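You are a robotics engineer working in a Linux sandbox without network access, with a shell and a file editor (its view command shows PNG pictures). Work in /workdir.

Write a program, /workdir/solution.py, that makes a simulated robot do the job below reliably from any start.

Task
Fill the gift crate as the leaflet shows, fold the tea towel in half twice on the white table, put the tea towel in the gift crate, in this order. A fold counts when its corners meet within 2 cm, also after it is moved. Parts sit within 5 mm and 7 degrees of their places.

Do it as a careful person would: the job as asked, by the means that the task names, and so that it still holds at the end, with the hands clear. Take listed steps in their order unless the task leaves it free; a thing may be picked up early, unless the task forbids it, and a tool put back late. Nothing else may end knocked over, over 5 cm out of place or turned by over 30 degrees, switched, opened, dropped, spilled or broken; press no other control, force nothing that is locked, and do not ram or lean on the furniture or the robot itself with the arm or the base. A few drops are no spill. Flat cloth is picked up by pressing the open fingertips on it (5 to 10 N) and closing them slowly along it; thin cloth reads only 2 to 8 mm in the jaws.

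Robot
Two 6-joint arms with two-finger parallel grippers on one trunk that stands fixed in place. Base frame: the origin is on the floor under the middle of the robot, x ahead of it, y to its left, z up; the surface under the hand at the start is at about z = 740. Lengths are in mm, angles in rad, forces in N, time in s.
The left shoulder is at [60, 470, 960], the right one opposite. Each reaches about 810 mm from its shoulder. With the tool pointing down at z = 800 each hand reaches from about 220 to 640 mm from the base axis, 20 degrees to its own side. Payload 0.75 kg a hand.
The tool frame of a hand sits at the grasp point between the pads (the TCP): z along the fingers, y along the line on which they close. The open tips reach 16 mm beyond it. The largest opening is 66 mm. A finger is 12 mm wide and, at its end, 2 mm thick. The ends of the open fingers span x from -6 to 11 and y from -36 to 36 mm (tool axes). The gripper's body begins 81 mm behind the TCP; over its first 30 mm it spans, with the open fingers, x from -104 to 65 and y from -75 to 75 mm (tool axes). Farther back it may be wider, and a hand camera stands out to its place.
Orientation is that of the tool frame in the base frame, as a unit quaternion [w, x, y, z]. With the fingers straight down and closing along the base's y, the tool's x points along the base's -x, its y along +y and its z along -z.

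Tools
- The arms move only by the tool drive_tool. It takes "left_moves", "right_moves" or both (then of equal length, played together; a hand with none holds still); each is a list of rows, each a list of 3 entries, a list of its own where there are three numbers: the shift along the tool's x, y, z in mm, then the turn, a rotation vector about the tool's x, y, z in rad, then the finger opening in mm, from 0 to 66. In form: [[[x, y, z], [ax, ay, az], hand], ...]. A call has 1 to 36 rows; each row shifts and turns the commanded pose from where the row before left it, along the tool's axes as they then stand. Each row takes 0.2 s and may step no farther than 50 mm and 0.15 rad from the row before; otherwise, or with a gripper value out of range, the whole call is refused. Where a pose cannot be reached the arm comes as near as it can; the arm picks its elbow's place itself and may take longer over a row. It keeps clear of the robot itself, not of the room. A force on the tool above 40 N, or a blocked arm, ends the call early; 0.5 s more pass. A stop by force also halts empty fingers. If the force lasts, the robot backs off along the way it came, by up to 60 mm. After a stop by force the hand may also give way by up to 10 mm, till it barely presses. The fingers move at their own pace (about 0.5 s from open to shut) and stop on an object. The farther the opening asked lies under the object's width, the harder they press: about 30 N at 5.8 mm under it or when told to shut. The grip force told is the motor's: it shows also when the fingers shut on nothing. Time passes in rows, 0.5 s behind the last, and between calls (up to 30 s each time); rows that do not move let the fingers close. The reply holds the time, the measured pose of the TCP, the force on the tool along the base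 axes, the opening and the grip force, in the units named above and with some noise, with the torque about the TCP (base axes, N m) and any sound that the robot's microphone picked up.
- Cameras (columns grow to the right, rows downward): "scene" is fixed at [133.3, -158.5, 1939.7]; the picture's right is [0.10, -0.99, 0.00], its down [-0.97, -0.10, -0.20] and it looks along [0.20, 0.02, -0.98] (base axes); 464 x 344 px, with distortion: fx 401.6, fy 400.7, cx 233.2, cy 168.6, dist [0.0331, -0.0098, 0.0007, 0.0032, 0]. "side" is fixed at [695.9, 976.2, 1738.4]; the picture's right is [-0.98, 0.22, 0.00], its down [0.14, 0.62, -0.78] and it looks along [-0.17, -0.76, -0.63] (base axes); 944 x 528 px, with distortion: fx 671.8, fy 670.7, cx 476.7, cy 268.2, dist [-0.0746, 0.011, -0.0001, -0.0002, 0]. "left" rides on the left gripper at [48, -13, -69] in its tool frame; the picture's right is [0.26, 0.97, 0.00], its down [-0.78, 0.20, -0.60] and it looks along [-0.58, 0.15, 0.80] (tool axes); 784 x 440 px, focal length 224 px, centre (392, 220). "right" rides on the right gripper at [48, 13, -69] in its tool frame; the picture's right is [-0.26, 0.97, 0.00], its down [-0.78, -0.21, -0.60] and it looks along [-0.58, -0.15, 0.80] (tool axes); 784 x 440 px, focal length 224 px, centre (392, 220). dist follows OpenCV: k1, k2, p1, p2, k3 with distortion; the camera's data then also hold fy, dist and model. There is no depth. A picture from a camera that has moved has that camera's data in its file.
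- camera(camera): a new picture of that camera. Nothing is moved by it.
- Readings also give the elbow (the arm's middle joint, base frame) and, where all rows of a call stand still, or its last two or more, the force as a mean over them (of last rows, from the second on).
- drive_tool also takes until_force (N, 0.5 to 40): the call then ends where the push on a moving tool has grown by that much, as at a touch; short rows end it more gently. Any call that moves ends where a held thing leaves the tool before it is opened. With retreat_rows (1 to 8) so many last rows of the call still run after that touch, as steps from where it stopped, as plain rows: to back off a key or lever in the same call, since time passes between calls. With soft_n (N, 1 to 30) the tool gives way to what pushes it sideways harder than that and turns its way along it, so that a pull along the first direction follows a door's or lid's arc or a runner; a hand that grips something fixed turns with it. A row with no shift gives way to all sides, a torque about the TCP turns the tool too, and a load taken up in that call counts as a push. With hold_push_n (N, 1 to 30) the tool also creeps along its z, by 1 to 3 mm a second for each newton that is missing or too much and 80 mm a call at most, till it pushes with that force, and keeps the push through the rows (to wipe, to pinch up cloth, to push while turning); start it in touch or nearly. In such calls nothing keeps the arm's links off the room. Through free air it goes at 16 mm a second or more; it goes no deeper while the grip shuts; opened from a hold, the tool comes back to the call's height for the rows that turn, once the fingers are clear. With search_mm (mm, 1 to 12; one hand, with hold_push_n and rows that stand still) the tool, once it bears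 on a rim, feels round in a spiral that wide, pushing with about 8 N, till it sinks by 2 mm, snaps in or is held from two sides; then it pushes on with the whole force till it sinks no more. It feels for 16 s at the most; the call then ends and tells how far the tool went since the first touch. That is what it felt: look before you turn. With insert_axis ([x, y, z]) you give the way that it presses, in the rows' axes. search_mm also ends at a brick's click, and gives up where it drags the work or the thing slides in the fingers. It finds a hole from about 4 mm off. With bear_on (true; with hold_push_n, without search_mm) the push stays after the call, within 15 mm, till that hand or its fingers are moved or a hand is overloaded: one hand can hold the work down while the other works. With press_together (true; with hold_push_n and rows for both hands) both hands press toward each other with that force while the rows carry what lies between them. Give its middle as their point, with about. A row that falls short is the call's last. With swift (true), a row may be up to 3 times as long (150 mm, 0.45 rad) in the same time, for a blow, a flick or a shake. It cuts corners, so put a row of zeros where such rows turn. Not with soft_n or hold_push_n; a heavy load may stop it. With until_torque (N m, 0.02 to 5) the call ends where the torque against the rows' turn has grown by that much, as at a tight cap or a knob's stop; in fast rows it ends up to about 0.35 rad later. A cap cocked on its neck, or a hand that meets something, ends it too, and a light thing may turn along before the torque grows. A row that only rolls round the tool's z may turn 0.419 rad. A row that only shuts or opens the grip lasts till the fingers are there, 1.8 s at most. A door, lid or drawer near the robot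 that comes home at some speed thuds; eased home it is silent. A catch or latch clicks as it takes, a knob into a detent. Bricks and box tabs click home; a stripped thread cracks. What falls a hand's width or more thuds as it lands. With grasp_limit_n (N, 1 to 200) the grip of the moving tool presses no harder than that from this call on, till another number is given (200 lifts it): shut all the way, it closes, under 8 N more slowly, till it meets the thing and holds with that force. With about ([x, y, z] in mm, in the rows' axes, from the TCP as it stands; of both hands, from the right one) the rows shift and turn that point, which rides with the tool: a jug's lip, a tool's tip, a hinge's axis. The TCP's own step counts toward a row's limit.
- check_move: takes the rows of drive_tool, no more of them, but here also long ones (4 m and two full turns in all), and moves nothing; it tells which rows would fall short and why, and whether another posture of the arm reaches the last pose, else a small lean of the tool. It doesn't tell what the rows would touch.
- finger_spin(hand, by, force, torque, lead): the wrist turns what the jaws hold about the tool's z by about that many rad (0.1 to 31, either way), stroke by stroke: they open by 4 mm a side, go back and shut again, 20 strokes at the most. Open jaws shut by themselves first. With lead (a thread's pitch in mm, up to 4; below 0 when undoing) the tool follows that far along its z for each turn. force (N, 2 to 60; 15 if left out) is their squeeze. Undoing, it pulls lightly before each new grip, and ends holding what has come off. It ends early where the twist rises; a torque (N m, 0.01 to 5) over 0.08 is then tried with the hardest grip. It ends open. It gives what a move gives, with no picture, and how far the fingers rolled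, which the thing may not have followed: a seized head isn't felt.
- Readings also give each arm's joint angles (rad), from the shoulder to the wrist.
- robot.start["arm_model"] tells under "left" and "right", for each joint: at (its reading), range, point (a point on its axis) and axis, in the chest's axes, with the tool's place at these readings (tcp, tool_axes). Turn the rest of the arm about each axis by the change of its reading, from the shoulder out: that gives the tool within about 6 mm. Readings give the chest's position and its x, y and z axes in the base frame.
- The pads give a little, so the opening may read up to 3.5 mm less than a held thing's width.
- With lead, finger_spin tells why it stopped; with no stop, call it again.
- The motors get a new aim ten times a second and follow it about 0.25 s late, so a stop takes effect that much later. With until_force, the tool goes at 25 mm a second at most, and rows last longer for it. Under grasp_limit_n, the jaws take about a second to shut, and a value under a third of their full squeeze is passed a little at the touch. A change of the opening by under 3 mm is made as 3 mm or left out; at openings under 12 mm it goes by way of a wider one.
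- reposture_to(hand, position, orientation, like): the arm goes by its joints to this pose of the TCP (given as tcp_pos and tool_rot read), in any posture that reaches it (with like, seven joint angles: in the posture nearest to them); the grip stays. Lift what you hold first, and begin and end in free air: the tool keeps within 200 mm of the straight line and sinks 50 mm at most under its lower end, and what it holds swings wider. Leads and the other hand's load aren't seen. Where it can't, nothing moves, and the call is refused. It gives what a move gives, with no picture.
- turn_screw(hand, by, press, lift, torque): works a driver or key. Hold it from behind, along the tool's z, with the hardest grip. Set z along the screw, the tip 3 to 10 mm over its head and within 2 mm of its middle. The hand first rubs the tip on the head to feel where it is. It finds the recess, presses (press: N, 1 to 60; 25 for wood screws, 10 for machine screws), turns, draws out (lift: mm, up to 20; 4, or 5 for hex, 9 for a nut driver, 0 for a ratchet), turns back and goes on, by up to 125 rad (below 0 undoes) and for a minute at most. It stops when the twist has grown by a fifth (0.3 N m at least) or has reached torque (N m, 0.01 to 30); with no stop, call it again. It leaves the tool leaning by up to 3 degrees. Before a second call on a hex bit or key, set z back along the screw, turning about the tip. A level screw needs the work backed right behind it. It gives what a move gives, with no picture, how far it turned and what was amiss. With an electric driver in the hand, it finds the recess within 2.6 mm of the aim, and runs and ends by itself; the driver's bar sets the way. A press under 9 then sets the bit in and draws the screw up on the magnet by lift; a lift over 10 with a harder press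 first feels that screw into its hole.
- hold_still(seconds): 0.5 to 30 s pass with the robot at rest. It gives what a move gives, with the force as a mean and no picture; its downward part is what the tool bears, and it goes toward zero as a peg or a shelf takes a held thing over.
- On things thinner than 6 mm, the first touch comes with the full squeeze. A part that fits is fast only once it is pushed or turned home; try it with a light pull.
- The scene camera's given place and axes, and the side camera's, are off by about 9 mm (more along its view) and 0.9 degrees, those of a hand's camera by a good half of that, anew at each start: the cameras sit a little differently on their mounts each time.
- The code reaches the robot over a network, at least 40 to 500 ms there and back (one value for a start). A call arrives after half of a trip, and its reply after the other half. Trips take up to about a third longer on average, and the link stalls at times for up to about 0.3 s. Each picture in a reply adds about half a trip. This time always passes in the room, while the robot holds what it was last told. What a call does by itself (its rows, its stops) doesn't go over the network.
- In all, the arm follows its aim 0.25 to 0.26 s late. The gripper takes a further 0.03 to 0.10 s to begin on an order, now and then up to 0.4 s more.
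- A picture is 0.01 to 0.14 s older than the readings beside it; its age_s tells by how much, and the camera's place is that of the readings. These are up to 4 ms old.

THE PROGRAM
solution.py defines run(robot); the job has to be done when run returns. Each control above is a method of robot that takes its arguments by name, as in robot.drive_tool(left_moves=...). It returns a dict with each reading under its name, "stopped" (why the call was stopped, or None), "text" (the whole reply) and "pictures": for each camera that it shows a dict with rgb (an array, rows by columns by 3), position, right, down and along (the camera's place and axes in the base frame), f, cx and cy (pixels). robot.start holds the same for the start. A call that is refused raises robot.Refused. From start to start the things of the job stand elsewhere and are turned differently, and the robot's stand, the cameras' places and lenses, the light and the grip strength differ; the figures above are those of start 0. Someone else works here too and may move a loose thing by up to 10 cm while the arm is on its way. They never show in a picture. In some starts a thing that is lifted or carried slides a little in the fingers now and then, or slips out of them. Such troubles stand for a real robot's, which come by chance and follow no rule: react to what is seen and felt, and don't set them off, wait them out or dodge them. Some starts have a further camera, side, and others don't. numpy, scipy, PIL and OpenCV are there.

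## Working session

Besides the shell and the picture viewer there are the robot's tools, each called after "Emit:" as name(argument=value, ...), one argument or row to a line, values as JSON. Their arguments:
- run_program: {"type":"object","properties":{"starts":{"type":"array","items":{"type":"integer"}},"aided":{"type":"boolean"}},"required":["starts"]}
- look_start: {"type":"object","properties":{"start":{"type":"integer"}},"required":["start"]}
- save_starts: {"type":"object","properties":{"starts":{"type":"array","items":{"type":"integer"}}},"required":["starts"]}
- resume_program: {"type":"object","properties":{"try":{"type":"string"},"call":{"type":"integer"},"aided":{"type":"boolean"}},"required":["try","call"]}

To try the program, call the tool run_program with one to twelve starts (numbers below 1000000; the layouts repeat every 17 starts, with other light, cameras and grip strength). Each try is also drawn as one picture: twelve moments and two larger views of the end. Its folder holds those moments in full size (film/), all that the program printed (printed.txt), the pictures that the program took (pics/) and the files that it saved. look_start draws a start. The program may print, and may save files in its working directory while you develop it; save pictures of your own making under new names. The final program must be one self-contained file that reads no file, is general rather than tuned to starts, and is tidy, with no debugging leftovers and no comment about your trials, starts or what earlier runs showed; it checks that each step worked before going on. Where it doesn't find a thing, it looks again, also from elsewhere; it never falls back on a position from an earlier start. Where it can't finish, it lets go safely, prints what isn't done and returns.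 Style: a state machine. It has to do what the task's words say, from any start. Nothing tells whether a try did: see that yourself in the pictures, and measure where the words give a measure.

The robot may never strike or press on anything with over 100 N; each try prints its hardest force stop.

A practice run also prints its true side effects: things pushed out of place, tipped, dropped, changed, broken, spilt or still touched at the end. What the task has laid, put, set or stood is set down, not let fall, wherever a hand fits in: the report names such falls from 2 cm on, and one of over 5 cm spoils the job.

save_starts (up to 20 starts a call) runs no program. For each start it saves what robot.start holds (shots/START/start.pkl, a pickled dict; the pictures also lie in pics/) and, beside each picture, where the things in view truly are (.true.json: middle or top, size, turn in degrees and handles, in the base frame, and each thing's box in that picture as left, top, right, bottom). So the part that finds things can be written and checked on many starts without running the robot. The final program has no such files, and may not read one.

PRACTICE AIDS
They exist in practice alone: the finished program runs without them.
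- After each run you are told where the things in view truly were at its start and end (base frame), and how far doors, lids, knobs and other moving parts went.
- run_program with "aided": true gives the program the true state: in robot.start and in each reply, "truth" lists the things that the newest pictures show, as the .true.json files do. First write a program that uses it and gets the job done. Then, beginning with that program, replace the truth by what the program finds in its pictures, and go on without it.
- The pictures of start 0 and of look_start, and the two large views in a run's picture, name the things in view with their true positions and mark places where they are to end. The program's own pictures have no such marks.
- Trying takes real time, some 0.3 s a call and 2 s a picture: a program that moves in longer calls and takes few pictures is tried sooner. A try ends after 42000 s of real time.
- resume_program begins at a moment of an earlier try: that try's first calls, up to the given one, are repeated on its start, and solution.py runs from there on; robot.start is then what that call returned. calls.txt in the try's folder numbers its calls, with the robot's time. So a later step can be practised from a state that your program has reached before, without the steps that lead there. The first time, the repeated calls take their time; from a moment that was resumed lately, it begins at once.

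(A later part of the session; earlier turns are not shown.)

```bash
cd /workdir && sed -n 258,476p src/i_towel.py
```

```text
    def shove(self, places, spots):
        """Slide the flat towel through some places, with each hand's fingertips pressed on a spot of it."""
        track = places[:1]
        for place in places[1:]:
            begin, way = track[-1], gap(track[-1], place)
            rows = math.ceil(norm(way * (1, 1, 1, 0, 0, 130)) / 11)
            track += [nudged(begin, way * (i + 1) / rows) for i in range(rows)]

        def touching(arm, place, spot, yaw):
            point = apply(place, spot)
            reach = at_height(point - arm.shoulder, 0)
            lean = (0.12 + 0.75 * ramp(norm(reach), 470, 730)) * unit(reach) - 0.3 * ramp(point[0], 310, 240) * EX
            return tips_at(point, downward(heading(place[:3, 0]) + yaw, norm(lean), heading(lean)))

        def tours(arm, spot):
            for yaw in np.arange(16) * math.pi / 8:
                poses = [touching(arm, place, spot, yaw) for place in track]
                strain = max(map(arm.strain, poses))
                if strain < math.inf and all(clearance(hand(0), T, self.obstacles()) > 14 for T in poses):
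                    yield strain, poses
        for (_, left), (_, right) in sorted(itertools.product(*map(tours, self.bench.arms, spots)),
                                            key=lambda pair: pair[0][0] + pair[1][0]):
            if all(clearance(hand(0), A, [(hand(0), B)]) > 24 for A, B in zip(left, right)):
                break
        else:
            raise Trouble("the hands cannot get there")
        steps = {self.left: [(T, 0) for T in left], self.right: [(T, 0) for T in right]}
        dbg('  shove', *[max(arm.strain(T) for T, _ in steps[arm]) for arm in steps], min(clearance(hand(0), A, [(hand(0), B)], 60) for (A, _), (B, _) in zip(*steps.values())))  # DEV
        for arm, stops in steps.items():
            self.bench.go(arm, shifted(stops[0][0], 55 * UP), 0)
        self.play(*(path.line(steps[path.arm][-1][0], 10).by(50 * UP, 12) for path in self.pressing(steps, 4.0)))
        dbg('SHOVED', *own(), stack())  # DEV

    def stretch(self, most):
        """Move the hands apart until the cloth holds them back, or are `most` apart. Gives the length between them."""
        def apart(poses):
            return apply(poses[0], NIP) - apply(poses[1], NIP)
        lags = []
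        while True:
            told = apart([arm.goal for arm in self.bench.arms])
            span = norm(apart([arm.pose for arm in self.bench.arms]))
            lags.append(norm(told) - span)
            if norm(told) > most - 5 or lags[-1] > min(lags) + 10:
                dbg('  stretch', span, np.round(lags), self.left.force, self.right.force, *own())  # DEV
                return span
            more = min(22, most - norm(told)) / 2
            self.play(*(Path(arm).by(arm.outward * more * unit(told)) for arm in self.bench.arms))

    def facing(self, arm, point, distance, aside, lean):
        """A pose with the fingertips some way before a point in the air, about `aside` from the arm's own way."""
        offers = []
        for turn, more in itertools.product((0, -0.2, 0.2, -0.4, 0.4), (0, -0.15, 0.15, -0.3, 0.3)):
            way = heading(point - arm.shoulder) - arm.outward * aside + turn
            T = tips_at(point - distance * toward(way), downward(way, lean + more))
            offers.append((arm.strain(T) + 5 * abs(turn) + 5 * abs(more), T))
        return self.choose({arm: offers})[arm]

    def lowest_in(self, arm, guess):
        """The eye of a hand's camera, and the point beside a guess in whose line the towel's lowest corner hangs, or None."""
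        view = self.bench.look(arm)
        rows, columns = np.nonzero(self.bench.towel_pixels(view))
        points = view.on_plane(np.c_[columns, rows], guess, at_height(guess - view.eye, 0))
        points = points[np.linalg.norm((points - guess)[:, :2], axis=1) < 150]
        if len(points) < 100:
            return None
        return view.eye, points[np.linalg.norm(points - points[points[:, 2].argmin()], axis=1) < 32].mean(0)

    def catch(self, holder, taker):
        """Take the lowest corner of the hanging towel, found from three sides. Tells whether that worked; None if it is too high."""
        bench, sights = self.bench, []
        point = at_height(tips(holder), TABLE + 170)
        for distance, rise, aside, lean in ((170, -20, 0, 0.8), (120, -50, -0.55, 0.8), (120, -50, 0.55, 0.8), (60, -8, 0.55, 1.2)):
            bench.go(taker, self.facing(taker, point + rise * UP, distance, aside, lean), OPEN)
            sights.append(self.lowest_in(taker, point))
            if sights[-1] is None:
                return None if len(sights) == 1 else False
            point, miss = crossing(sights[-3:]) if len(sights) > 1 else (sights[0][1], 0)
            if norm((point - tips(holder))[:2]) > 150 or point[2] < TABLE + 60:
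                return False
            if len(sights) == 1 and point[2] > TABLE + 260:
                return None
        dbg('  lowest', point.round(), miss, 'true', (min(own(), key=lambda c: c[2]) - point).round())  # DEV
        T = backed(tips_at(point, taker.goal[:3, :3]), -12)
        if miss > 15 or taker.strain(T) == math.inf:
            return False
        self.play(Path(taker).line(T, 15))
        bench.settle(taker, within=3, tries=1)
        self.play(Path(taker).open(0).wait(1))
        bench.look(taker); dbg('  caught', taker.width, *own())  # DEV
        if taker.width < CLOTH:
            self.play(Path(taker).open(OPEN).line(backed(T, 80), 30))
            return False
        self.yaws[taker] = tool_yaw(T)
        return True


class Folder(Hands):
    def __init__(self, bench):
        super().__init__(bench)
        self.site = None  # the middle of the line on which the corners are to lie, along the table's near edge
        self.swaps = self.flips = self.hangs = 0  # how often it has changed hands, changed ends and been hung up again
        self.span = None  # the length of cloth between the hands
        self.corners = None  # the two near corners of the towel where it lies, the left first
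        self.pinches = {}  # for each hand that has pinched a flat corner, how
        self.leading = None  # the way from the folded towel's middle to the edge that is held

    def abreast(self, x, y, height, apart=None):
        return [self.site + (x, y + side * (apart or self.span) / 2, height) for side in (1, -1)]

    def farthest(self, x, y):
        """How far, up to x, both hands can go beyond the site."""
        x = min(x, 580 - self.site[0])
        while max(norm((point - arm.shoulder)[:2]) for arm, point in zip(self.bench.arms, self.abreast(x, y, 0))) > 700:
            x -= 10
        return x

    def patch(self, view):
        points = self.bench.towel_points(view)
        if len(points) < 300:
            raise Trouble("the towel is not to be seen")
        return points

    def corner_in(self, view, expected, reach=110.0):
        """The corner that a view shows near an expected one, and whether all around its tip is in sight."""
        points = self.bench.towel_points(view, near(pose(expected.tip), reach + 12), 1.0)
        if len(points) < 300:
            return expected, False
        found = corner_of(points, -expected.inward)
        around = found.tip + [6 * toward(angle) for angle in range(6)]
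        clear = view.shows(around).all() and abs(found.tip - expected.tip).max() < reach
        blur = 1.3 * norm(found.tip - view.eye) / view.focal[0]
        found = found._replace(tip=found.tip + blur * found.inward)
        dbg('  corner', view.arm and view.arm.side, clear, found.tip[:2].round(), round(heading(found.inward) / DEG), round(found.blunt), 'true', (min(own(), key=lambda c: norm(c - found.tip)) - found.tip).round())  # DEV
        return found, clear

    def find_corner(self, arm, corner, reach=110.0):
        """Look closely for the corner that is expected to lie like this one."""
        seen = corner
        for distance in (200, 300, 220):
            view = self.bench.peek(arm, seen.tip, distance, lean=0.2)
            seen, clear = self.corner_in(view, Corner(seen.tip, corner.inward), reach)
            if clear:
                return seen
        raise Trouble("a corner is not to be seen")

    def choose_site(self):
        """Choose where to fold. Gives how far the crate has to go to the right for that."""
        bench = self.bench
        x, crate = bench.edges[0] + 40, apply(bench.crate, CRATE.points)[:, 1].max()
        others = np.vstack([apply(bench.fixtures[model], model.points) for model in (HOLDER, BLOCK)])[:, :2]

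        def cost(y):
            room = np.linalg.norm(others - (x + 130, y), axis=1).min()
            return abs(y) / 100 + 2 * ramp(room, 245, 195) ** 2 + 20 * ramp(room, 200, 100) + (crate > y - 215)
        y = min(range(-110, 90, 10), key=cost)
        self.site = vec(x, y, TABLE)
        dbg('site', self.site, np.linalg.norm(others - (x + 130, y), axis=1).min(), crate)  # DEV
        return crate - (y - 235) if crate > y - 215 else 0

    def lift_towel(self):
        """Take the heap by the part that sticks out most."""
        bench = self.bench
        bench.park()
        middle = self.patch(bench.look()).mean(0)
        arm = self.left if middle[1] > 0 else self.right
        self.swaps, self.flips, self.hangs, self.pinches = 0, 0, 0, {}
        for attempt in range(4):
            points = self.patch(bench.peek(arm, middle - 30 * EX, 330, lean=0.05))
            middle = points.mean(0)
            room = at_floor(bench.free_space(bench.things()), points)
            end = points[np.argmax(np.linalg.norm(points - middle, axis=1) + 3 * np.minimum(room, 25)
                                   - 0.3 * np.linalg.norm(points - arm.shoulder, axis=1))]
            inward = unit(points[np.linalg.norm(points - end, axis=1) < 50].mean(0) - end)
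            bench.heap = []
            self.pinch({arm: Pinch(at_height(end, TABLE) + (26 + 8 * attempt) * inward, range(6), 40 + 8 * attempt)}, 4 + 2 * attempt)
            if self.yaws:
                self.draw([at_height(middle, TABLE + 220)], step=35)
                return State.TAKE_DIAGONAL
        raise Trouble("the fingers do not catch it")

    def take_diagonal(self):
        """Let the towel hang from one hand and take its lowest corner with the other, until they hold a diagonal."""
        bench = self.bench
        (holder,) = self.yaws
        taker, x, y = bench.other(holder), 360 - self.site[0], 50 - self.site[1]
        height, self.swaps = DIAGONAL + 80, self.swaps + 1
        for yaw in (1, 2.3, -0.3, 1.7, 0.4, 1) * (self.swaps < 6):
            self.yaws[holder] = -holder.outward * yaw
            self.draw([self.site + (x, y, height)], step=35, rest=3)
            caught = self.catch(holder, taker)
            if caught:
                break
            height = max(height - 130 * (caught is None), 330)
        else:
            raise Trouble("the fingers do not catch it")
        self.draw(self.abreast(x, y, 330, min(norm(tips(holder) - tips(taker)) - 25, DIAGONAL - 95)), step=35)
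        self.span = self.stretch(DIAGONAL - 55) - 15
        if self.span > TOWEL_LENGTH - 30 and (taker is self.right or self.swaps > 1):
            return State.TAKE_EDGE
        return self.pass_to(taker, x, y, 280)

    def let_down(self, y, hanging):
        """Let the end of the towel down in front of the table."""
        gap_x = max(-110, 180 - self.site[0])
        for x, z, step, rest in ((0, 45, 32, 0), (gap_x, 40, 14, 4), (gap_x, -45, 20, 0)):
            left, right = self.abreast(x, y, hanging + z)
            left[0] = max(left[0], 180 + 90 * ramp(left[1], 300, 400))  # clear of its own shoulder
            self.draw([left, right], step=step, rest=rest)

    def lay(self, y, hanging):
        """Draw the towel over the table's edge, so that its end trails flat. Gives a view from above."""
        far = self.farthest(0.8 * hanging, y)
        height = hanging * (math.sqrt(0.02 + 1.35 * (1 - far / hanging)) - 0.14)
        self.let_down(y, hanging)
        self.draw(self.abreast(20, y, height), self.abreast(far, y, height), step=22)
        for _ in range(3):
            view = self.bench.look()
            lack = self.site[0] - np.percentile(self.patch(view)[:, 0], 0.2)
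```

```bash
cd /workdir && cat src/j_job.py; cat exp/w1.py
```

```text
# --------------------------------------------------------------------------
# The state machine
# --------------------------------------------------------------------------

class Job:
    def __init__(self, robot):
        self.bench = Bench(robot)
        self.packer, self.folder = Packer(self.bench), Folder(self.bench)
        self.state = State.SURVEY
        self.mishaps = collections.Counter()
        self.crate_place = None  # where the crate belongs while it stands aside
        self.stowed = False

    def steps(self):
        """For each state, its step and the state that follows a mishap in it."""
        packer, folder = self.packer, self.folder
        return {
            State.SURVEY: (packer.survey, State.SURVEY),
            State.NEXT_PART: (packer.next_part, State.RESCUE_PART),
            State.FIND_PART: (packer.find_part, State.RESCUE_PART),
            State.PICK: (packer.pick, State.RESCUE_PART),
            State.CARRY: (packer.carry, State.RESCUE_PART),
            State.HAND_OVER: (packer.hand_over, State.RESCUE_PART),
            State.SET_ASIDE: (packer.set_aside, State.RESCUE_PART),
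            State.PLACE: (packer.place, State.RESCUE_PART),
            State.CHECK_PART: (packer.check_part, State.RESCUE_PART),
            State.RESCUE_PART: (packer.rescue_part, State.RESCUE_PART),
            State.MAKE_ROOM: (self.make_room, State.MAKE_ROOM),
            State.LIFT_TOWEL: (folder.lift_towel, State.RESCUE_TOWEL),
            State.TAKE_DIAGONAL: (folder.take_diagonal, State.RESCUE_TOWEL),
            State.TAKE_EDGE: (folder.take_edge, State.RESCUE_TOWEL),
            State.SPREAD: (folder.spread, State.RESCUE_TOWEL),
            State.TAKE_END: (folder.take_end, State.RESCUE_TOWEL),
            State.FIRST_FOLD: (folder.first_fold, State.RESCUE_TOWEL),
            State.TURN_TOWEL: (folder.turn_towel, State.RESCUE_TOWEL),
            State.SECOND_FOLD: (folder.second_fold, State.RESCUE_TOWEL),
            State.TAKE_FOLDED: (folder.take_folded, State.RESCUE_TOWEL),
            State.STOW: (folder.stow, State.RESCUE_TOWEL),
            State.RESCUE_TOWEL: (folder.rescue_towel, State.RESCUE_TOWEL),
            State.INSPECT: (self.inspect, State.RESCUE_TOWEL),
            State.RETURN_CRATE: (self.return_crate, State.RETURN_CRATE),
        }

    def make_room(self):
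        """Slide the crate aside if the towel needs its place."""
        bench = self.bench
        bench.follow_crate()
        shift, place = self.folder.choose_site(), bench.crate[:3, 3]
        if shift:
            self.crate_place = place if self.crate_place is None else self.crate_place
            self.packer.slide_crate(place - shift * EY)
        return State.LIFT_TOWEL

    def return_crate(self):
        if self.crate_place is not None:
            self.packer.slide_crate(self.crate_place)
        self.crate_place = None
        self.bench.park()
        return State.DONE

    def inspect(self):
        """See that the towel lies within the crate."""
        bench = self.bench
        bench.park()
        points = apply(inv(bench.crate), bench.towel_points(bench.look(), z=TABLE + 20))
        dbg('inspect', len(points), points.min(0), points.max(0), [seat_err(p) for p in bench.parts])  # DEV
        self.stowed = True
        return State.RETURN_CRATE

    def give_up(self, reason):
        """Set down what the hands hold, and tell what is left to do."""
        bench, packer = self.bench, self.packer
        for part in filter(None, map(bench.load, bench.arms)):
            with contextlib.suppress(Trouble):
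                packer.put_away(part)
        with contextlib.suppress(Trouble):
            if self.folder.yaws:
                self.folder.rescue_towel()
        with contextlib.suppress(Trouble):
            self.return_crate()
        undone = [f"the {part.name} is not in its place" for part in bench.parts if not part.packed]
        undone += ["the towel is not folded and in the crate"] * (not self.stowed)
        undone += ["the crate is not back in its place"] * (self.crate_place is not None)
        print(f"Stopped, because {reason}. Not done: {'; '.join(undone)}.")

    def run(self):
        while self.state is not State.DONE:
            step, fallback = self.steps()[self.state]
            checkpoint(self)  # DEV
            try:
                self.state = step()
            except (Trouble, self.bench.robot.Refused) as trouble:
                dbg('TROUBLE', self.state.name, trouble); [self.bench.look(a) for a in (*self.bench.arms, None)]  # DEV
                self.mishaps[fallback, self.packer.part] += 1
                self.mishaps[fallback, self.packer.part] += 2 * (fallback is State.RESCUE_TOWEL)  # DEV
                if self.mishaps[fallback, self.packer.part] > 7:
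                    self.give_up(f"in step {self.state.name} {trouble}")
                    return
                self.state = fallback
        print("The crate is filled, and the folded towel lies in it.")


def run(robot):
    Job(robot).run()

import os
K = int((os.getcwd().split('start') + ['0'])[1] or 0)
def outline(self):
    "the pose of the doubled towel's middle, x from the open edge to the spine"
    arms = self.bench.arms
    pivot, middle = self.site + 130 * EX, self.site + 140 * EX
    self.shove([self.placed(TOWEL_LENGTH / 2), level(pivot, -0.4), level(pivot, -1.1), level(middle, -1.6)], [vec(-70, 90, 4), vec(70, -90, 4)])
    near_ = self.corners = self.find_edge(middle - TOWEL_WIDTH / 2 * EX, TOWEL_LENGTH / 2, 1)
    place = self.placed(300)
    far = [self.find_corner(arm, Corner(apply(place, (150, 105 * arm.outward, 0)), place[:3, :3] @ unit((-1, -arm.outward, 0))), 60) for arm in arms]
    a, b = (near_[0].tip + far[0].tip) / 2, (near_[1].tip + far[1].tip) / 2
    dbg('outline', a, b, norm(near_[0].tip - far[0].tip), norm(near_[1].tip - far[1].tip), 'true', own().mean(0) + (3, -2, 0), stack())
    return level(a, heading(b - a)), norm(b - a)

def attitudes(self, track, spots):
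    "for each arm a tool pose in the towel's frame that serves all along the track"
    def tours(arm, spot):
        for yaw, lean in itertools.product((0, math.pi), np.arange(-0.9, 0.95, 0.1)):
            G = tips_at(spot + (2.5 + max(3 * lean, -9 * lean)) * UP, downward(yaw, lean))
            poses = [place @ G for place in track]
            strain = max(map(arm.strain, poses))
            if strain < math.inf and all(clearance(hand(50 * (i == 0)), T, self.obstacles(), 13) > 12 for i, T in enumerate(poses)):
                yield strain + abs(abs(lean) - 0.25), G
    for (c1, A), (c2, B) in sorted(itertools.product(*map(tours, spots, spots.values())), key=lambda pair: pair[0][0] + pair[1][0]):
        if all(clearance(hand(50), A, [(hand(4), shifted(B, h * UP))]) > 24 for h in (0, 40, 100)) and clearance(hand(50), shifted(A, 55 * UP), [(hand(4), shifted(B, 60 * UP))]) > 15:
            dbg('attitudes', c1, c2, [(round(tool_yaw(T) / DEG), round(math.asin(T[0, 2]) / DEG)) for T in (A, B)])
            return dict(zip(spots, (A, B)))
    raise Trouble("the hands cannot get there")

def carry(self, grips, places, step, rest=0):
    paths = [Path(arm) for arm in grips]
    for place in places:
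        begin, way = self.now, gap(self.now, place)
        rows = math.ceil(norm(way * (1, 1, 1, 0, 0, 200)) / step + 0.01)
        for i in range(rows):
            for path in paths: path.add(nudged(begin, way * (i + 1) / rows) @ grips[path.arm])
        self.now = place
    self.play(*(p.wait(rest) for p in paths))

def snap(self, *words):
    self.bench.look(); side_view(); dbg(*words, [a.width for a in self.bench.arms], *own(), stack())

def mid_fold(self):
    b = self.bench
    H, s, force, first = (60, 95)[K % 2], (40, 58)[K // 2 % 2], (8, 14, 11)[K % 3], K // 4 % 2
    dbg('VARIANT', H, s, force, first)
    base, depth = outline(self)
    mid = base @ pose(105 * EX)
    site = self.site
    up = lambda T, d: shifted(T, vec(*d))
    at = lambda *stops: [level((x, site[1], TABLE + z), -math.pi / 2) for x, z in stops]
    gx = max(site[0] - 110, 185)
    direct = [up(mid, (0, 0, 165))] + at((site[0] - 5, 165), (site[0], 140), (site[0] + 80, 108), (site[0] + 200, 6))
    edgy = [up(mid, (0, 0, 165))] + at((site[0], 165), (gx, 165), (gx, 95), (site[0] + 10, 80), (site[0] + 90, 55), (site[0] + 170, 6))
    spots = {self.left: vec(s - 105, 0, 0), self.right: vec(depth - 105 - 22, 0, 0)}
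    lays = [direct, edgy][::1 - 2 * first]
    try: grips = attitudes(self, [mid, *direct, *edgy], spots)
    except Trouble: lays = [direct, direct]; grips = attitudes(self, [mid, *direct], spots); dbg('direct only')
    self.aim = lambda pinches: {arm: mid @ grips[arm] for arm in pinches}
    for k in range(3):
        self.pinch({self.right: Pinch(0, 0, 50)}, 11 + 3 * k)
        if self.right in self.yaws: break
    self.play(Path(self.right).line(up(mid @ grips[self.right], (0, 0, H)), 12))
    b.look(self.right); b.look(self.left); snap(self, 'SPINE')
    for k in range(3):
        self.pinch({self.left: Pinch(0, 0, 50)}, force + 3 * k)
        if self.left.width > 2.65 or k == 2 or not hasattr(LOG, 'n'): break
        snap(self, 'EDGE only top'); self.play(Path(self.left).by(-18 * UP, 9)); self.release(self.left); H += 25
        self.play(Path(self.right).line(up(mid @ grips[self.right], (0, 0, H)), 12)); b.look(self.left)
    snap(self, 'EDGE')
    self.now = up(mid, (0, 0, H))
    self.play(*(Path(arm).line(self.now @ G, rows=6) for arm, G in grips.items()))
    for track in lays:
        carry(self, grips, track[:1], 14, 2)
        [b.look(a) for a in b.arms]; snap(self, 'HUNG')
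        if track is direct:
            carry(self, grips, track[1:2], 20, 4); carry(self, grips, track[2:4], 12); snap(self, 'TOUCH'); carry(self, grips, track[4:], 12)
        else:
            carry(self, grips, track[1:3], 20, 4); carry(self, grips, track[3:5], 14); snap(self, 'TOUCH'); carry(self, grips, track[5:], 12)
        snap(self, 'LAID', 'direct' if track is direct else 'edge')
        if track is lays[0] and len(lays) > 1 and not hasattr(self, 'again'):
            self.again = 1; carry(self, grips, [up(self.now, (0, 0, 160))], 14)
    del self.aim
    ahead = self.now[:3, 1]; self.yaws = {}
    self.play(*(Path(arm).open(30).by(13 * ahead + 4 * UP, 7).by(24 * ahead + 14 * UP, 9).by(55 * UP, 20) for arm in b.arms))
    b.park(); snap(self, 'OPENED')
    b.go(self.left, overhead(self.left, self.now[:3, 3] - 70 * ahead, 270), OPEN); b.look(self.left); dbg('DONE', stack())
    return State.DONE
Folder.turn_towel = mid_fold
_init = Job.__init__
def init(self, robot):
    _init(self, robot)
    if hasattr(LOG, 'n'): self.folder.rescue_towel = lambda f=self.folder.rescue_towel: f() if LOG.now < 720 else State.DONE
Job.__init__ = init
def run(robot): guarded(lambda: Job(robot).run())
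```

```bash
cd /workdir && cat exp/dev.py; for f in f2 f3 f4; do echo "== $f"; cat tmp/$f.py; done
```

```text
NAMES = {'red jar': 'rhubarb sauce jar', 'purple jar': 'chia jam jar', 'yellow jar': 'maple syrup jar', 'green jar': 'chutney jar', 'divider': 'crate divider', 'spoon': 'jam spoon', 'dipper': 'syrup dipper'}
def g6(g): return np.r_[g[:3], g[3:] / DEG].round(1)
def gs(g): return '%s/%d/w%d' % (apply(g.tool, TIP).round(), round(math.acos(-g.tool[2, 2]) / DEG), g.width)
def err(part, T):
    t = LOG.truth.get(NAMES.get(part.name))
    if not t: return '--'
    return np.r_[apply(T, part.model.high * UP / 2) - t['centre'], wrap(heading(T[:3, 0]) / DEG - t['yaw'], 180) * (part.turns is TWOFOLD), math.acos(min(1, T[2, 2])) / DEG, t['tilt']].round(1)
def seat_err(part):
    t, c = LOG.truth.get(NAMES.get(part.name)), LOG.truth.get('gift crate')
    if not t: return '--'
    C = level(at_height(c['centre'], 740), c['yaw'] * DEG)
    return np.r_[apply(inv(C @ part.home), t['centre']) - part.model.high * UP / 2, wrap(t['yaw'] - c['yaw'], 180), t['tilt']].round(1)
def rel_err(b, part, T):
    t, c = LOG.truth.get(NAMES.get(part.name)), LOG.truth.get('gift crate')
    if not t: return '--'
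    return (apply(inv(b.crate) @ T, part.model.high * UP / 2) - apply(inv(level(at_height(c['centre'], 740), c['yaw'] * DEG)), t['centre'])).round(1)
def own(): return np.array(LOG.truth['tea towel']['own_corners'])
def gaps(): C = own(); return [int(norm(C[i] - C[j])) for i, j in ((0, 3), (1, 2), (0, 1), (2, 3), (0, 2), (1, 3))]
def checkpoint(job):
    "save what is needed to resume"
    b = job.bench
    dbg('==', job.state.name)
    d = dict(state=job.state.name, err=[o.error for o in (b.scene, b.left, b.right)], seat=[a.seat for a in b.arms],
             arm=[(a.command, a.opening, a.aim, a.trim, a.play) for a in b.arms], crate=b.crate if CRATE in b.marks else None,
             fix=list(b.fixtures.values()), crate_place=job.crate_place, heap=b.heap[0][0].parts[0] if b.heap else None, edges=b.edges,
             parts=[dict(p.__dict__, model=None, grips=None, turns=None, arm=p.arm and p.arm.side, grip=p.grip and p.grips.index(p.grip)) for p in b.parts],
             part=job.packer.part and job.packer.part.name,
             folder={k: [tuple(c) for c in v] if k == 'corners' and v else v for k, v in job.folder.__dict__.items() if k not in ('bench', 'left', 'right', 'yaws', 'pinches') and not callable(v)}, pinches={a.side: tuple(y) for a, y in job.folder.pinches.items()}, yaws={a.side: y for a, y in job.folder.yaws.items()})
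    with contextlib.suppress(Exception): _pk.dumps(d); _cps[LOG.n] = d; _pk.dump(_cps, open('cp.pkl', 'wb'))
_cps = {}
def restore(robot, run, n):
    d = _pk.load(open('/workdir/runs/%s/cp.pkl' % run, 'rb'))[n]
    now = robot.start
    first = _pk.load(open('/workdir/shots/0/start.pkl', 'rb'))
    robot.start = first; job = Job(robot); b = job.bench; robot.start = dict(now, pictures=now.get('pictures') or {})
    b.survey = Survey()
    for o, e, s in zip((b.scene, b.left, b.right), d['err'], (SCENE_SPREAD, ARM_SPREAD, ARM_SPREAD)):
        o.error = e; b.survey.register(o, s); b.survey.add([o], lambda x, e=e, s=s: (x - e) / s * 30)
    for a, s, c in zip(b.arms, d['seat'], d['arm']):
        a.read(now if 'left_tcp_pos' in now else robot.hold_still(seconds=0.5)); a.seat = s; a.command, a.opening, a.aim, a.trim, a.play = c
    b.marks[CRATE] = m = b.survey.landmark(d['crate']); b.survey.add([m], lambda e: e / vec(.5, .5, .003))
    b.fixtures = dict(zip((HOLDER, LEAFLET, BLOCK), d['fix'] + [d['parts'][-1]['pose']])); b.heap = [] if d["heap"] is None else [(Solid(d["heap"]), pose())]; b.edges = d['edges']
    for p, q in zip(b.parts, d['parts']):
        p.__dict__.update({k: v for k, v in q.items() if k in ('pose', 'last', 'in_hand', 'packed', 'home')})
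        p.arm = q['arm'] and getattr(b, q['arm']); p.grip = None if q['grip'] is None else p.grips[min(q['grip'], len(p.grips) - 1)]
        if p.name == d['part']: job.packer.part = p
    job.folder.__dict__.update(d['folder']); job.folder.yaws = {getattr(b, k): v for k, v in d['yaws'].items()}
    job.folder.corners = [Corner(*c) for c in d['folder'].get('corners') or []]
    job.folder.pinches = {getattr(b, k): Pinch(*v) for k, v in d.get('pinches', {}).items()}
    for (k, (T, w)), p in zip(sorted(d.get('grips', {}).items()), FLAT_PINCHES):
        job.folder.pinches[getattr(b, k)] = p._replace(point=vec(1, 1, 0) * (6 + w / 2) - p.away * w / 2, opening=w)
    job.state = State[d['state']]; job.crate_place = d.get('crate_place')
    return job
def guarded(f):
    try: f()
    except Exception as e:
        import traceback; dbg(traceback.format_exc()); print(repr(e)[:200])
def auto_restore(robot):
    import glob
    now = robot.start
    for fn in sorted(glob.glob('/workdir/runs/0[2-9]*/cp.pkl')):
        try: cps = _pk.load(open(fn, 'rb'))
        except Exception: continue
        f = open(fn.replace('cp.pkl', 'log.pkl'), 'rb'); last = hit = None
        while True:
            try: n, name, kw, r, t = _pk.load(f)
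            except Exception: break
            last = r if 'left_tcp_pos' in r else last
            if n in cps and abs(last['time_s'] - now.get('time_s', last['time_s'])) < 4:
                if 'left_tcp_pos' not in now: now = robot.start = robot.hold_still(seconds=0.5)
                if all(norm(np.subtract(last[k], now[k])) < 1.2 for k in ('left_tcp_pos', 'right_tcp_pos')):
                    hit = n
        if hit is not None: dbg('restored', fn, hit); job = restore(robot, fn.split('/')[-2], hit); job.bench.look(); return job
FILM = 0
def film(f, paths):
    "play a pinch in pieces, with pictures"
    if FILM and len(paths[0].rows) > 9:
        for k in (-5, -2):
            heads = []
            for p in paths: h = copy.copy(p); h.rows, p.rows = p.rows[:k], p.rows[k:]; heads.append(h)
            f.play(*heads); [f.bench.look(p.arm) for p in paths]; dbg('   film', *[(p.arm.width, tips(p.arm).round(1), round(p.arm.force[2])) for p in paths], *own())
def side_view():
    with contextlib.suppress(Exception): LOG.camera(camera='side')
def more(*a): pass
def portrait(f, four, crate=False):
    "close pictures of the stacked corners"
    b = f.bench
    if not hasattr(LOG, 'n'): return
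    C = own(); middle = at_height(np.mean(LOG.truth['tea towel']['corners'], 0), 745)
    todo = list(zip(b.arms, f.corners))[:2 - four]
    if crate: todo = [(b.right, Corner(at_height(C.mean(0), 750), unit(at_height(middle - C.mean(0), 0))))]
    with contextlib.suppress(Trouble):
        for arm, c in todo:
            for point, h in ((middle, 270), (c.tip + 55 * c.inward, 230), (c.tip + 45 * c.inward, 165))[arm is b.right and not crate:3 - crate]:
                b.go(arm, overhead(arm, point, h), OPEN); b.look(arm); dbg('  portrait', 'crate' if crate else 'F2' if four else 'F1', arm.side, h, c.tip.round(), c.inward)
            b.move(b.aside(arm))
ORDER = [None]
def stack():
    "F1: top minus bottom corner at (left, right); later: L2, L3, L4 minus L1, and the largest gap"
    C = own()
    if len(C) < 4: return ''
    D = np.linalg.norm(C[:, None] - C[None], axis=-1)
    if ORDER[0] is None: return gaps()
    l1, l2, l3, l4 = ORDER[0]; r = lambda v: tuple(int(round(x)) for x in v)
    if D[l1, l4] > 100: return 'left %s right %s' % (r(C[l2] - C[l1]), r(C[l3] - C[l4]))
    return 'L2 %s L3 %s L4 %s max %d' % (r(C[l2] - C[l1]), r(C[l3] - C[l1]), r(C[l4] - C[l1]), D.max())
_first_fold = Folder.first_fold
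def first_fold(self):
    C = own()
    if len(C) == 4:
        o = np.argsort(C[:, 2]); low, high = sorted(o[:2], key=lambda i: -C[i, 1]), sorted(o[2:], key=lambda i: -C[i, 1])
        ORDER[0] = low[0], high[0], high[1], low[1]; dbg('F1 order', *ORDER[0])
    return _first_fold(self)
Folder.first_fold = first_fold
== f2
"f2.py RUNPREFIX which ncols: crops of the left grip in every second fold. which: lifted / opened / done"
exec(open('exp/v2.py').read())
import re
ims=[];which=sys.argv[2].split(',');half=int(os.environ.get('HALF',70));k=float(os.environ.get('K',1.75))
for run in sorted(glob.glob('runs/%s*'%sys.argv[1])):
    d=run.split('/')[-1];txt=open(run+'/dbg.txt').read().split('\n');jobs=[];N=lambda l:int(re.match(r'\[(\d+)',l)[1])
    for i,l in enumerate(txt):
        if '== SECOND_FOLD' in l:
            o=[int(x) for x in [m for m in txt[:i] if 'F1 order' in m][-1].split()[-4:]]
            res=[m for m in txt[i:i+60] if 'FOLDED [' in m][:1]
            if not res: continue
            n=dict(lifted=N(l)-1,hover=[N(m) for m in txt[i:] if 'corner left' in m][0],done=N(res[0])+4)
            n['opened']=([N(m) for m in txt[i:i+30] if 'F2 opened' in m or 'F2 drawn' in m]+[0])[0]
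            w=re.findall(r'lifted (\[.*?\])',txt[i-1]);pre=[m for m in txt[:i] if 'SHOVED' in m][-1].split('right')[-1]
            jobs.append((o,[n[x] for x in which],res[0].split('L3')[-1][-44:].replace(', ',','),(w or [''])[0]+pre.replace(', ',',')))
    V=calviews(d,only=[c for j in jobs for c in j[1]])
    for o,ns,res,w in jobs:
      for n in ns:
        if n not in V: continue
        v=V[n];C=np.array(v.truth['tea towel']['own_corners'])[o]+(3,-2,0)
        u=v.project(C[2:].mean(0)[None])[0].astype(int).clip(0,(783,439));im=v.rgb
        im=np.pad(im,((300,300),(300,300),(0,0)))[u[1]+300-half:u[1]+300+half,u[0]+300-half:u[0]+300+half]
        im=cv2.resize(np.clip(im*min(2,215/np.percentile(im,92)),0,255).astype(np.uint8),None,fx=k,fy=k,interpolation=cv2.INTER_CUBIC)
        for i,p in enumerate((v.project(C)-u+half+.5)*k): cv2.circle(im,tuple(p.astype(int)),2,[(255,255,0),(0,0,255),(0,255,255),(0,255,0)][i],-1)
        im=im[::-1,::-1].copy();cv2.putText(im,d[-3:]+':%d '%n+w,(1,12),0,.36,(255,255,0),1);cv2.putText(im,res,(1,im.shape[0]-4),0,.36,(0,0,0),1);ims.append(im)
save('tmp/a.png',grid(ims,int(sys.argv[3])))
== f3
"rectified crops of finished second folds (portrait k)"
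exec(open('exp/v2.py').read())
import re
ims=[];k=int(sys.argv[2])
for run in sorted(glob.glob('runs/%s*'%sys.argv[1])):
    d=run.split('/')[-1];txt=open(run+'/dbg.txt').read().split('\n');jobs=[];N=lambda l:int(re.match(r'\[(\d+)',l)[1])
    have=sorted(int(f.split('/')[-1].split('_')[0]) for f in glob.glob(run+'/im/*'))
    for i,l in enumerate(txt):
        if '== SECOND_FOLD' in l:
            o=[int(x) for x in [m for m in txt[:i] if 'F1 order' in m][-1].split()[-4:]]
            res=[m for m in txt[i:i+60] if 'FOLDED [' in m][:1]
            if res: jobs.append((o,[n for n in have if n>N(res[0])][k],res[0].split('L3')[-1][-44:].replace(', ',',')))
    V=calviews(d,only=[j[1] for j in jobs])
    for o,n,res in jobs:
        v=V[n];C=np.array(v.truth['tea towel']['own_corners'])[o]+(3,-2,0);c=at_height(C[0],746);K=1.25
        im=rect(v,c,-EY,EX,(-25,235),(-180,25),K,1000) if k==0 else rect(v,c,-EY,EX,(-20,110),(-85,20),2*K,1000)
        for i,p in enumerate(C-c): cv2.circle(im,(int((25-p[1])*K),int((25-p[0])*K)) if k==0 else (int((20-p[1])*2*K),int((20-p[0])*2*K)),2,[(255,255,0),(0,0,255),(0,255,255),(0,255,0)][i],-1)
        cv2.putText(im,d[-3:]+':%d '%n+res,(1,im.shape[0]-4),0,.38,(255,255,0),1);ims.append(im)
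save('tmp/a.png',grid(ims,6))
== f4
"f4.py RUNPREFIX: left fingertip and corners at F2 set / opened / done"
exec(open('exp/v2.py').read())
import re
r=lambda v:'(%d,%d,%d)'%tuple(np.round(v))
for run in sorted(glob.glob('runs/%s*'%sys.argv[1])):
    d=run.split('/')[-1];txt=open(run+'/dbg.txt').read().split('\n');N=lambda l:int(re.match(r'\[(\d+)',l)[1])
    Vs=pickle.load(open(run+'/views.pkl','rb'));TR={};th=None
    for n,name,kw,rr,t in runlog(d):
        for t in rr.get('truth') or []:
            if t['name']=='tea towel': th=np.array(t['own_corners'])
        TR[n]=th
    for i,l in enumerate(txt):
        if '== SECOND_FOLD' in l:
            o=[int(x) for x in [m for m in txt[:i] if 'F1 order' in m][-1].split()[-4:]]
            j=[k for k in range(i,min(i+70,len(txt))) if 'FOLDED [' in txt[k]][:1]
            if not j: continue
            seg=txt[i:j[0]+1]
            if not any('F2 opened' in m for m in seg): continue
            ns=N([m for m in seg if 'F2 set' in m][-1]);no=N([m for m in seg if 'F2 opened' in m][0]);nd=N(seg[-1])
            nl=ns-1
            tip=apply(Vs[nl][3],NIP)-(3,-2,0)
            A,B,C=TR[ns][o],TR[no][o],TR[nd][o]
            bite=[m for m in seg if 'F2 bite' in m][0].split()[-1]
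            print(d[-3:],'bite',bite[:4],'tip-L1',r(tip-A[0]),'L3-tip',r(A[2]-tip),'L4-tip',r(A[3]-tip),'| base moved',r(B[0]-A[0]),'opened L3-tip',r(B[2]-tip),'L4',r(B[3]-tip),'| done',r(C[2]-tip),r(C[3]-tip))
```

```bash
cd /workdir && for r in runs/050_* runs/051_*; do grep -H "F2 opened\|FOLDED \[1\|F2 bite\|F2 low" $r/dbg.txt | sed -E 's/\[ *-?[0-9]+\. +-?[0-9]+\. +-?[0-9]+\. *\] ?//g; s/runs\///; s/\/dbg.txt//' | cut -c1-190; done | grep -v "F2 bite" | head -90
```

```text
050_start136:[436 714s] F2 low [251, 256] left (-11, 4, 2) right (-5, -7, 9)
050_start136:[468 766s] FOLDED [154. 208.] L2 (-3, 2, 1) L3 (-18, 6, 9) L4 (-23, 9, 13) max 27
050_start136:[670 1136s] F2 low [253, 257] left (-10, -11, 8) right (4, 5, 14)
050_start136:[702 1190s] FOLDED [150. 207.] L2 (-9, -9, 6) L3 (-15, -1, 7) L4 (-13, 2, 15) max 19
050_start137:[537 740s] F2 low [258, 254] left (-3, -21, -10) right (13, 5, 13)
050_start137:[569 789s] FOLDED [161. 208.] L2 (9, -30, -10) L3 (10, -19, 3) L4 (-10, -20, 20) max 36
050_start137:[1001 1549s] F2 low [257, 253] left (-20, 0, 3) right (25, -9, 44)
050_start138:[444 601s] F2 low [254, 259] left (-9, -2, 1) right (-5, -3, 13)
050_start138:[476 649s] FOLDED [149. 210.] L2 (3, -4, 2) L3 (2, -14, 7) L4 (-4, -15, 8) max 17
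050_start138:[731 1062s] F2 low [253, 258] left (-8, 0, 1) right (6, 8, 18)
050_start138:[743 1076s] F2 opened L2 (-6, 0, 1) L3 (-1, -6, 8) L4 (-7, 0, 12) max 13
050_start138:[752 1096s] FOLDED [153. 221.] L2 (-6, 1, 0) L3 (-1, -3, 5) L4 (-7, 3, 11) max 13
050_start139:[462 606s] F2 low [258, 266] left (-15, 1, 2) right (4, -3, 1)
050_start139:[474 619s] F2 opened L2 (-12, 3, -1) L3 (-7, -14, 0) L4 (-14, 1, 6) max 17
050_start139:[483 638s] FOLDED [145. 212.] L2 (-11, 2, 1) L3 (-6, -13, 1) L4 (6, -1, 3) max 17
050_start140:[484 740s] F2 low [255, 266] left (-4, 2, 0) right (1, 3, -1)
050_start140:[516 792s] FOLDED [147. 204.] L2 (0, 1, 2) L3 (-7, -10, 18) L4 (-12, -9, 5) max 21
050_start140:[763 1222s] F2 low [249, 245] left (-13, 2, -4) right (7, -23, 39)
050_start140:[795 1274s] FOLDED [164. 208.] L2 (-1, 0, 1) L3 (-2, -6, 8) L4 (-35, -1, 17) max 38
050_start141:[503 680s] F2 low [268, 262] left (-16, 7, -2) right (-4, 0, 7)
050_start141:[535 726s] FOLDED [166. 208.] left (-14, 15, 0) right (192, 35, -22)
050_start141:[678 973s] F2 low [248, 255] left (-7, -10, 2) right (7, 3, 19)
050_start141:[710 1020s] FOLDED [149. 204.] L2 (-10, -12, 3) L3 (0, -29, 11) L4 (-27, -8, 21) max 35
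050_start142:[456 792s] F2 low [268, 268] left (-8, 1, 1) right (26, -41, 27)
050_start142:[487 848s] FOLDED [162. 203.] left (1, 0, 2) right (139, 93, 6)
050_start142:[606 1102s] F2 low [257, 259] left (-13, 0, 1) right (3, -8, 20)
050_start142:[618 1120s] F2 opened L2 (-7, 3, 11) L3 (-33, -10, 19) L4 (-53, 2, 27) max 59
050_start142:[627 1143s] FOLDED [156. 213.] L2 (-8, 3, 10) L3 (-36, -5, 12) L4 (-36, 7, 17) max 40
050_start143:[691 945s] F2 low [265, 262] left (0, 0, 1) right (1, -9, 7)
050_start143:[703 959s] F2 opened L2 (0, 0, 2) L3 (-5, -12, 17) L4 (-11, -6, 18) max 21
050_start143:[712 978s] FOLDED [150. 215.] L2 (1, 0, 2) L3 (-2, -11, 16) L4 (-8, -5, 17) max 19
050_start143:[966 1396s] F2 low [262, 257] left (-22, -27, 14) right (10, 13, 27)
050_start143:[998 1444s] FOLDED [154. 203.] L2 (-23, -12, -1) L3 (2, -10, -4) L4 (-16, -6, 19) max 29
050_start144:[397 722s] F2 low [259, 268] left (3, -56, 1) right (2, -10, 19)
050_start144:[429 784s] FOLDED [156. 205.] L2 (-8, -52, -1) L3 (-5, -13, 8) L4 (-5, -5, 11) max 52
050_start144:[724 1402s] F2 low [251, 252] left (-14, 1, 2) right (11, 10, 30)
050_start144:[756 1464s] FOLDED [162. 215.] L2 (-7, 4, 4) L3 (8, -17, 20) L4 (-25, 6, 30) max 41
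050_start145:[762 914s] F2 low [263, 257] left (-3, 2, 1) right (0, -8, 6)
050_start145:[794 958s] FOLDED [152. 213.] L2 (1, 1, 2) L3 (-3, -6, 15) L4 (-11, 1, 14) max 17
050_start145:[996 1259s] F2 low [250, 254] left (-16, -16, 4) right (10, -47, 28)
050_start145:[1028 1303s] FOLDED [152. 205.] L2 (-19, -17, 4) L3 (1, -70, 23) L4 (-13, -5, 12) max 73
050_start146:[404 572s] F2 low [264, 257] left (-10, 1, 2) right (7, -4, 3)
050_start146:[436 621s] FOLDED [153. 220.] L2 (-4, 3, 1) L3 (9, -11, 6) L4 (0, 6, 4) max 19
050_start146:[581 867s] F2 low [263, 260] left (-11, 3, 0) right (3, 7, 10)
050_start146:[593 882s] F2 opened L2 (-11, 4, 0) L3 (-7, -5, 2) L4 (-16, -1, 8) max 17
050_start146:[602 902s] FOLDED [151. 214.] L2 (-14, 6, -1) L3 (-10, 3, 1) L4 (-10, 3, 3) max 15
050_start147:[436 749s] F2 low [264, 259] left (-11, -2, 0) right (-6, -10, 7)
050_start147:[448 767s] F2 opened L2 (-3, -3, 1) L3 (9, -11, 11) L4 (-25, 1, 8) max 36
050_start147:[457 790s] FOLDED [161. 218.] L2 (-3, -2, 2) L3 (15, -7, 4) L4 (-24, 9, 3) max 42
050_start147:[856 1598s] F2 low [251, 258] left (-10, -3, 2) right (10, -38, 25)
050_start147:[888 1655s] FOLDED [153. 208.] L2 (-7, 1, 2) L3 (-18, -57, 6) L4 (-16, -25, 19) max 60
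051_start150:[469 670s] F2 low [251, 256] left (5, -2, 1) right (6, 7, 24)
051_start150:[488 689s] F2 opened L2 (5, -2, 0) L3 (24, -5, 5) L4 (13, -14, 20) max 27
051_start150:[497 709s] FOLDED [153. 210.] L2 (5, -2, 0) L3 (23, -4, 5) L4 (13, -13, 20) max 27
051_start150:[712 1052s] F2 low [252, 264] left (-8, 6, 7) right (4, -3, 16)
051_start150:[725 1066s] F2 opened L2 (-5, 8, 0) L3 (20, 17, 0) L4 (-6, 2, 10) max 31
051_start150:[734 1086s] FOLDED [165. 213.] L2 (-5, 8, 1) L3 (22, 17, 0) L4 (21, 4, 5) max 28
051_start151:[774 1253s] F2 low [222, 254] left (-2, -28, 2) right (39, 57, 40)
051_start151:[787 1268s] F2 opened left (-1, -27, 2) right (88, 178, 3)
051_start151:[796 1288s] FOLDED [182. 207.] left (-3, -25, -4) right (142, 160, 31)
051_start151:[1164 1880s] F2 low [252, 249] left (0, -2, 5) right (23, 10, 16)
051_start151:[1188 1906s] F2 opened L2 (1, -3, 3) L3 (27, -2, 0) L4 (-8, -14, 33) max 49
051_start151:[1197 1926s] FOLDED [168. 213.] L2 (1, -2, 2) L3 (27, -2, 0) L4 (2, -9, 26) max 36
051_start152:[480 945s] F2 low [253, 266] left (0, 7, 2) right (-5, -1, 11)
051_start152:[493 966s] F2 opened L2 (-1, 8, 1) L3 (9, 22, 17) L4 (-11, 10, 18) max 29
051_start152:[502 991s] FOLDED [168. 215.] L2 (-1, 9, 1) L3 (10, 24, 15) L4 (2, 16, 14) max 30
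051_start152:[647 1296s] FOLDED [198. 306.] left (-5, -4, 7) right (13, -4, 2)
051_start152:[679 1370s] F2 low [257, 252] left (-5, 5, 4) right (2, 4, 8)
051_start152:[698 1399s] F2 opened L2 (-3, 7, 3) L3 (22, 10, 0) L4 (3, -1, 14) max 26
051_start152:[707 1424s] FOLDED [171. 205.] L2 (-3, 7, 2) L3 (24, 11, 0) L4 (4, 1, 13) max 27
051_start153:[591 900s] F2 low [267, 268] left (2, -1, 1) right (11, -7, 27)
051_start153:[604 916s] F2 opened L2 (3, -1, 1) L3 (19, -2, 8) L4 (-10, -6, 23) max 32
051_start153:[613 936s] FOLDED [161. 216.] L2 (3, -2, 1) L3 (19, 1, 7) L4 (-5, -2, 20) max 27
051_start153:[803 1270s] F2 low [255, 255] left (4, -3, 2) right (7, 31, 9)
051_start153:[816 1286s] F2 opened L2 (1, -6, 16) L3 (12, -11, 28) L4 (20, -37, 30) max 51
051_start153:[825 1306s] FOLDED [160. 213.] L2 (2, -3, 2) L3 (17, -3, 9) L4 (24, -26, 22) max 41
051_start154:[514 836s] F2 low [253, 263] left (-4, 1, 1) right (2, 0, -5)
051_start154:[527 852s] F2 opened L2 (-4, 1, 1) L3 (20, -1, 14) L4 (6, 4, 6) max 27
051_start154:[536 874s] FOLDED [163. 217.] L2 (-4, 2, 1) L3 (20, -1, 14) L4 (12, 4, 5) max 27
051_start154:[718 1199s] F2 low [258, 259] left (-4, 1, 0) right (12, -3, 27)
051_start154:[731 1216s] F2 opened L2 (-6, 6, 0) L3 (12, 9, 2) L4 (-10, 2, 20) max 29
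051_start154:[740 1237s] FOLDED [164. 212.] L2 (-7, 7, 2) L3 (14, 9, 3) L4 (3, 4, 17) max 21
051_start155:[755 1203s] F2 low [255, 246] left (-5, 0, 1) right (0, 10, 24)
051_start155:[768 1217s] F2 opened L2 (-3, 0, 2) L3 (6, -7, 11) L4 (-15, -25, 24) max 37
051_start155:[777 1238s] FOLDED [159. 214.] L2 (-2, 0, 2) L3 (7, -6, 11) L4 (-16, -22, 24) max 36
051_start155:[1125 1800s] FOLDED [198. 303.] left (11, 3, -4) right (10, 3, 3)
051_start155:[1167 1880s] F2 low [257, 248] left (2, -9, -1) right (12, 8, 4)
051_start155:[1180 1896s] F2 opened L2 (4, -15, -5) L3 (24, -15, 10) L4 (10, -18, 25) max 32
051_start155:[1189 1916s] FOLDED [162. 202.] L2 (2, -13, -4) L3 (27, -12, 7) L4 (23, -1, 9) max 30
051_start156:[557 778s] F2 low [250, 258] left (-5, 12, 0) right (16, 2, 17)
```

```bash
cd /workdir && python tmp/f3.py 051 0 && cp tmp/a.png tmp/b.png && HALF=90 K=1.4 python tmp/f2.py 051 lifted 7
```

```text
(no output)
```

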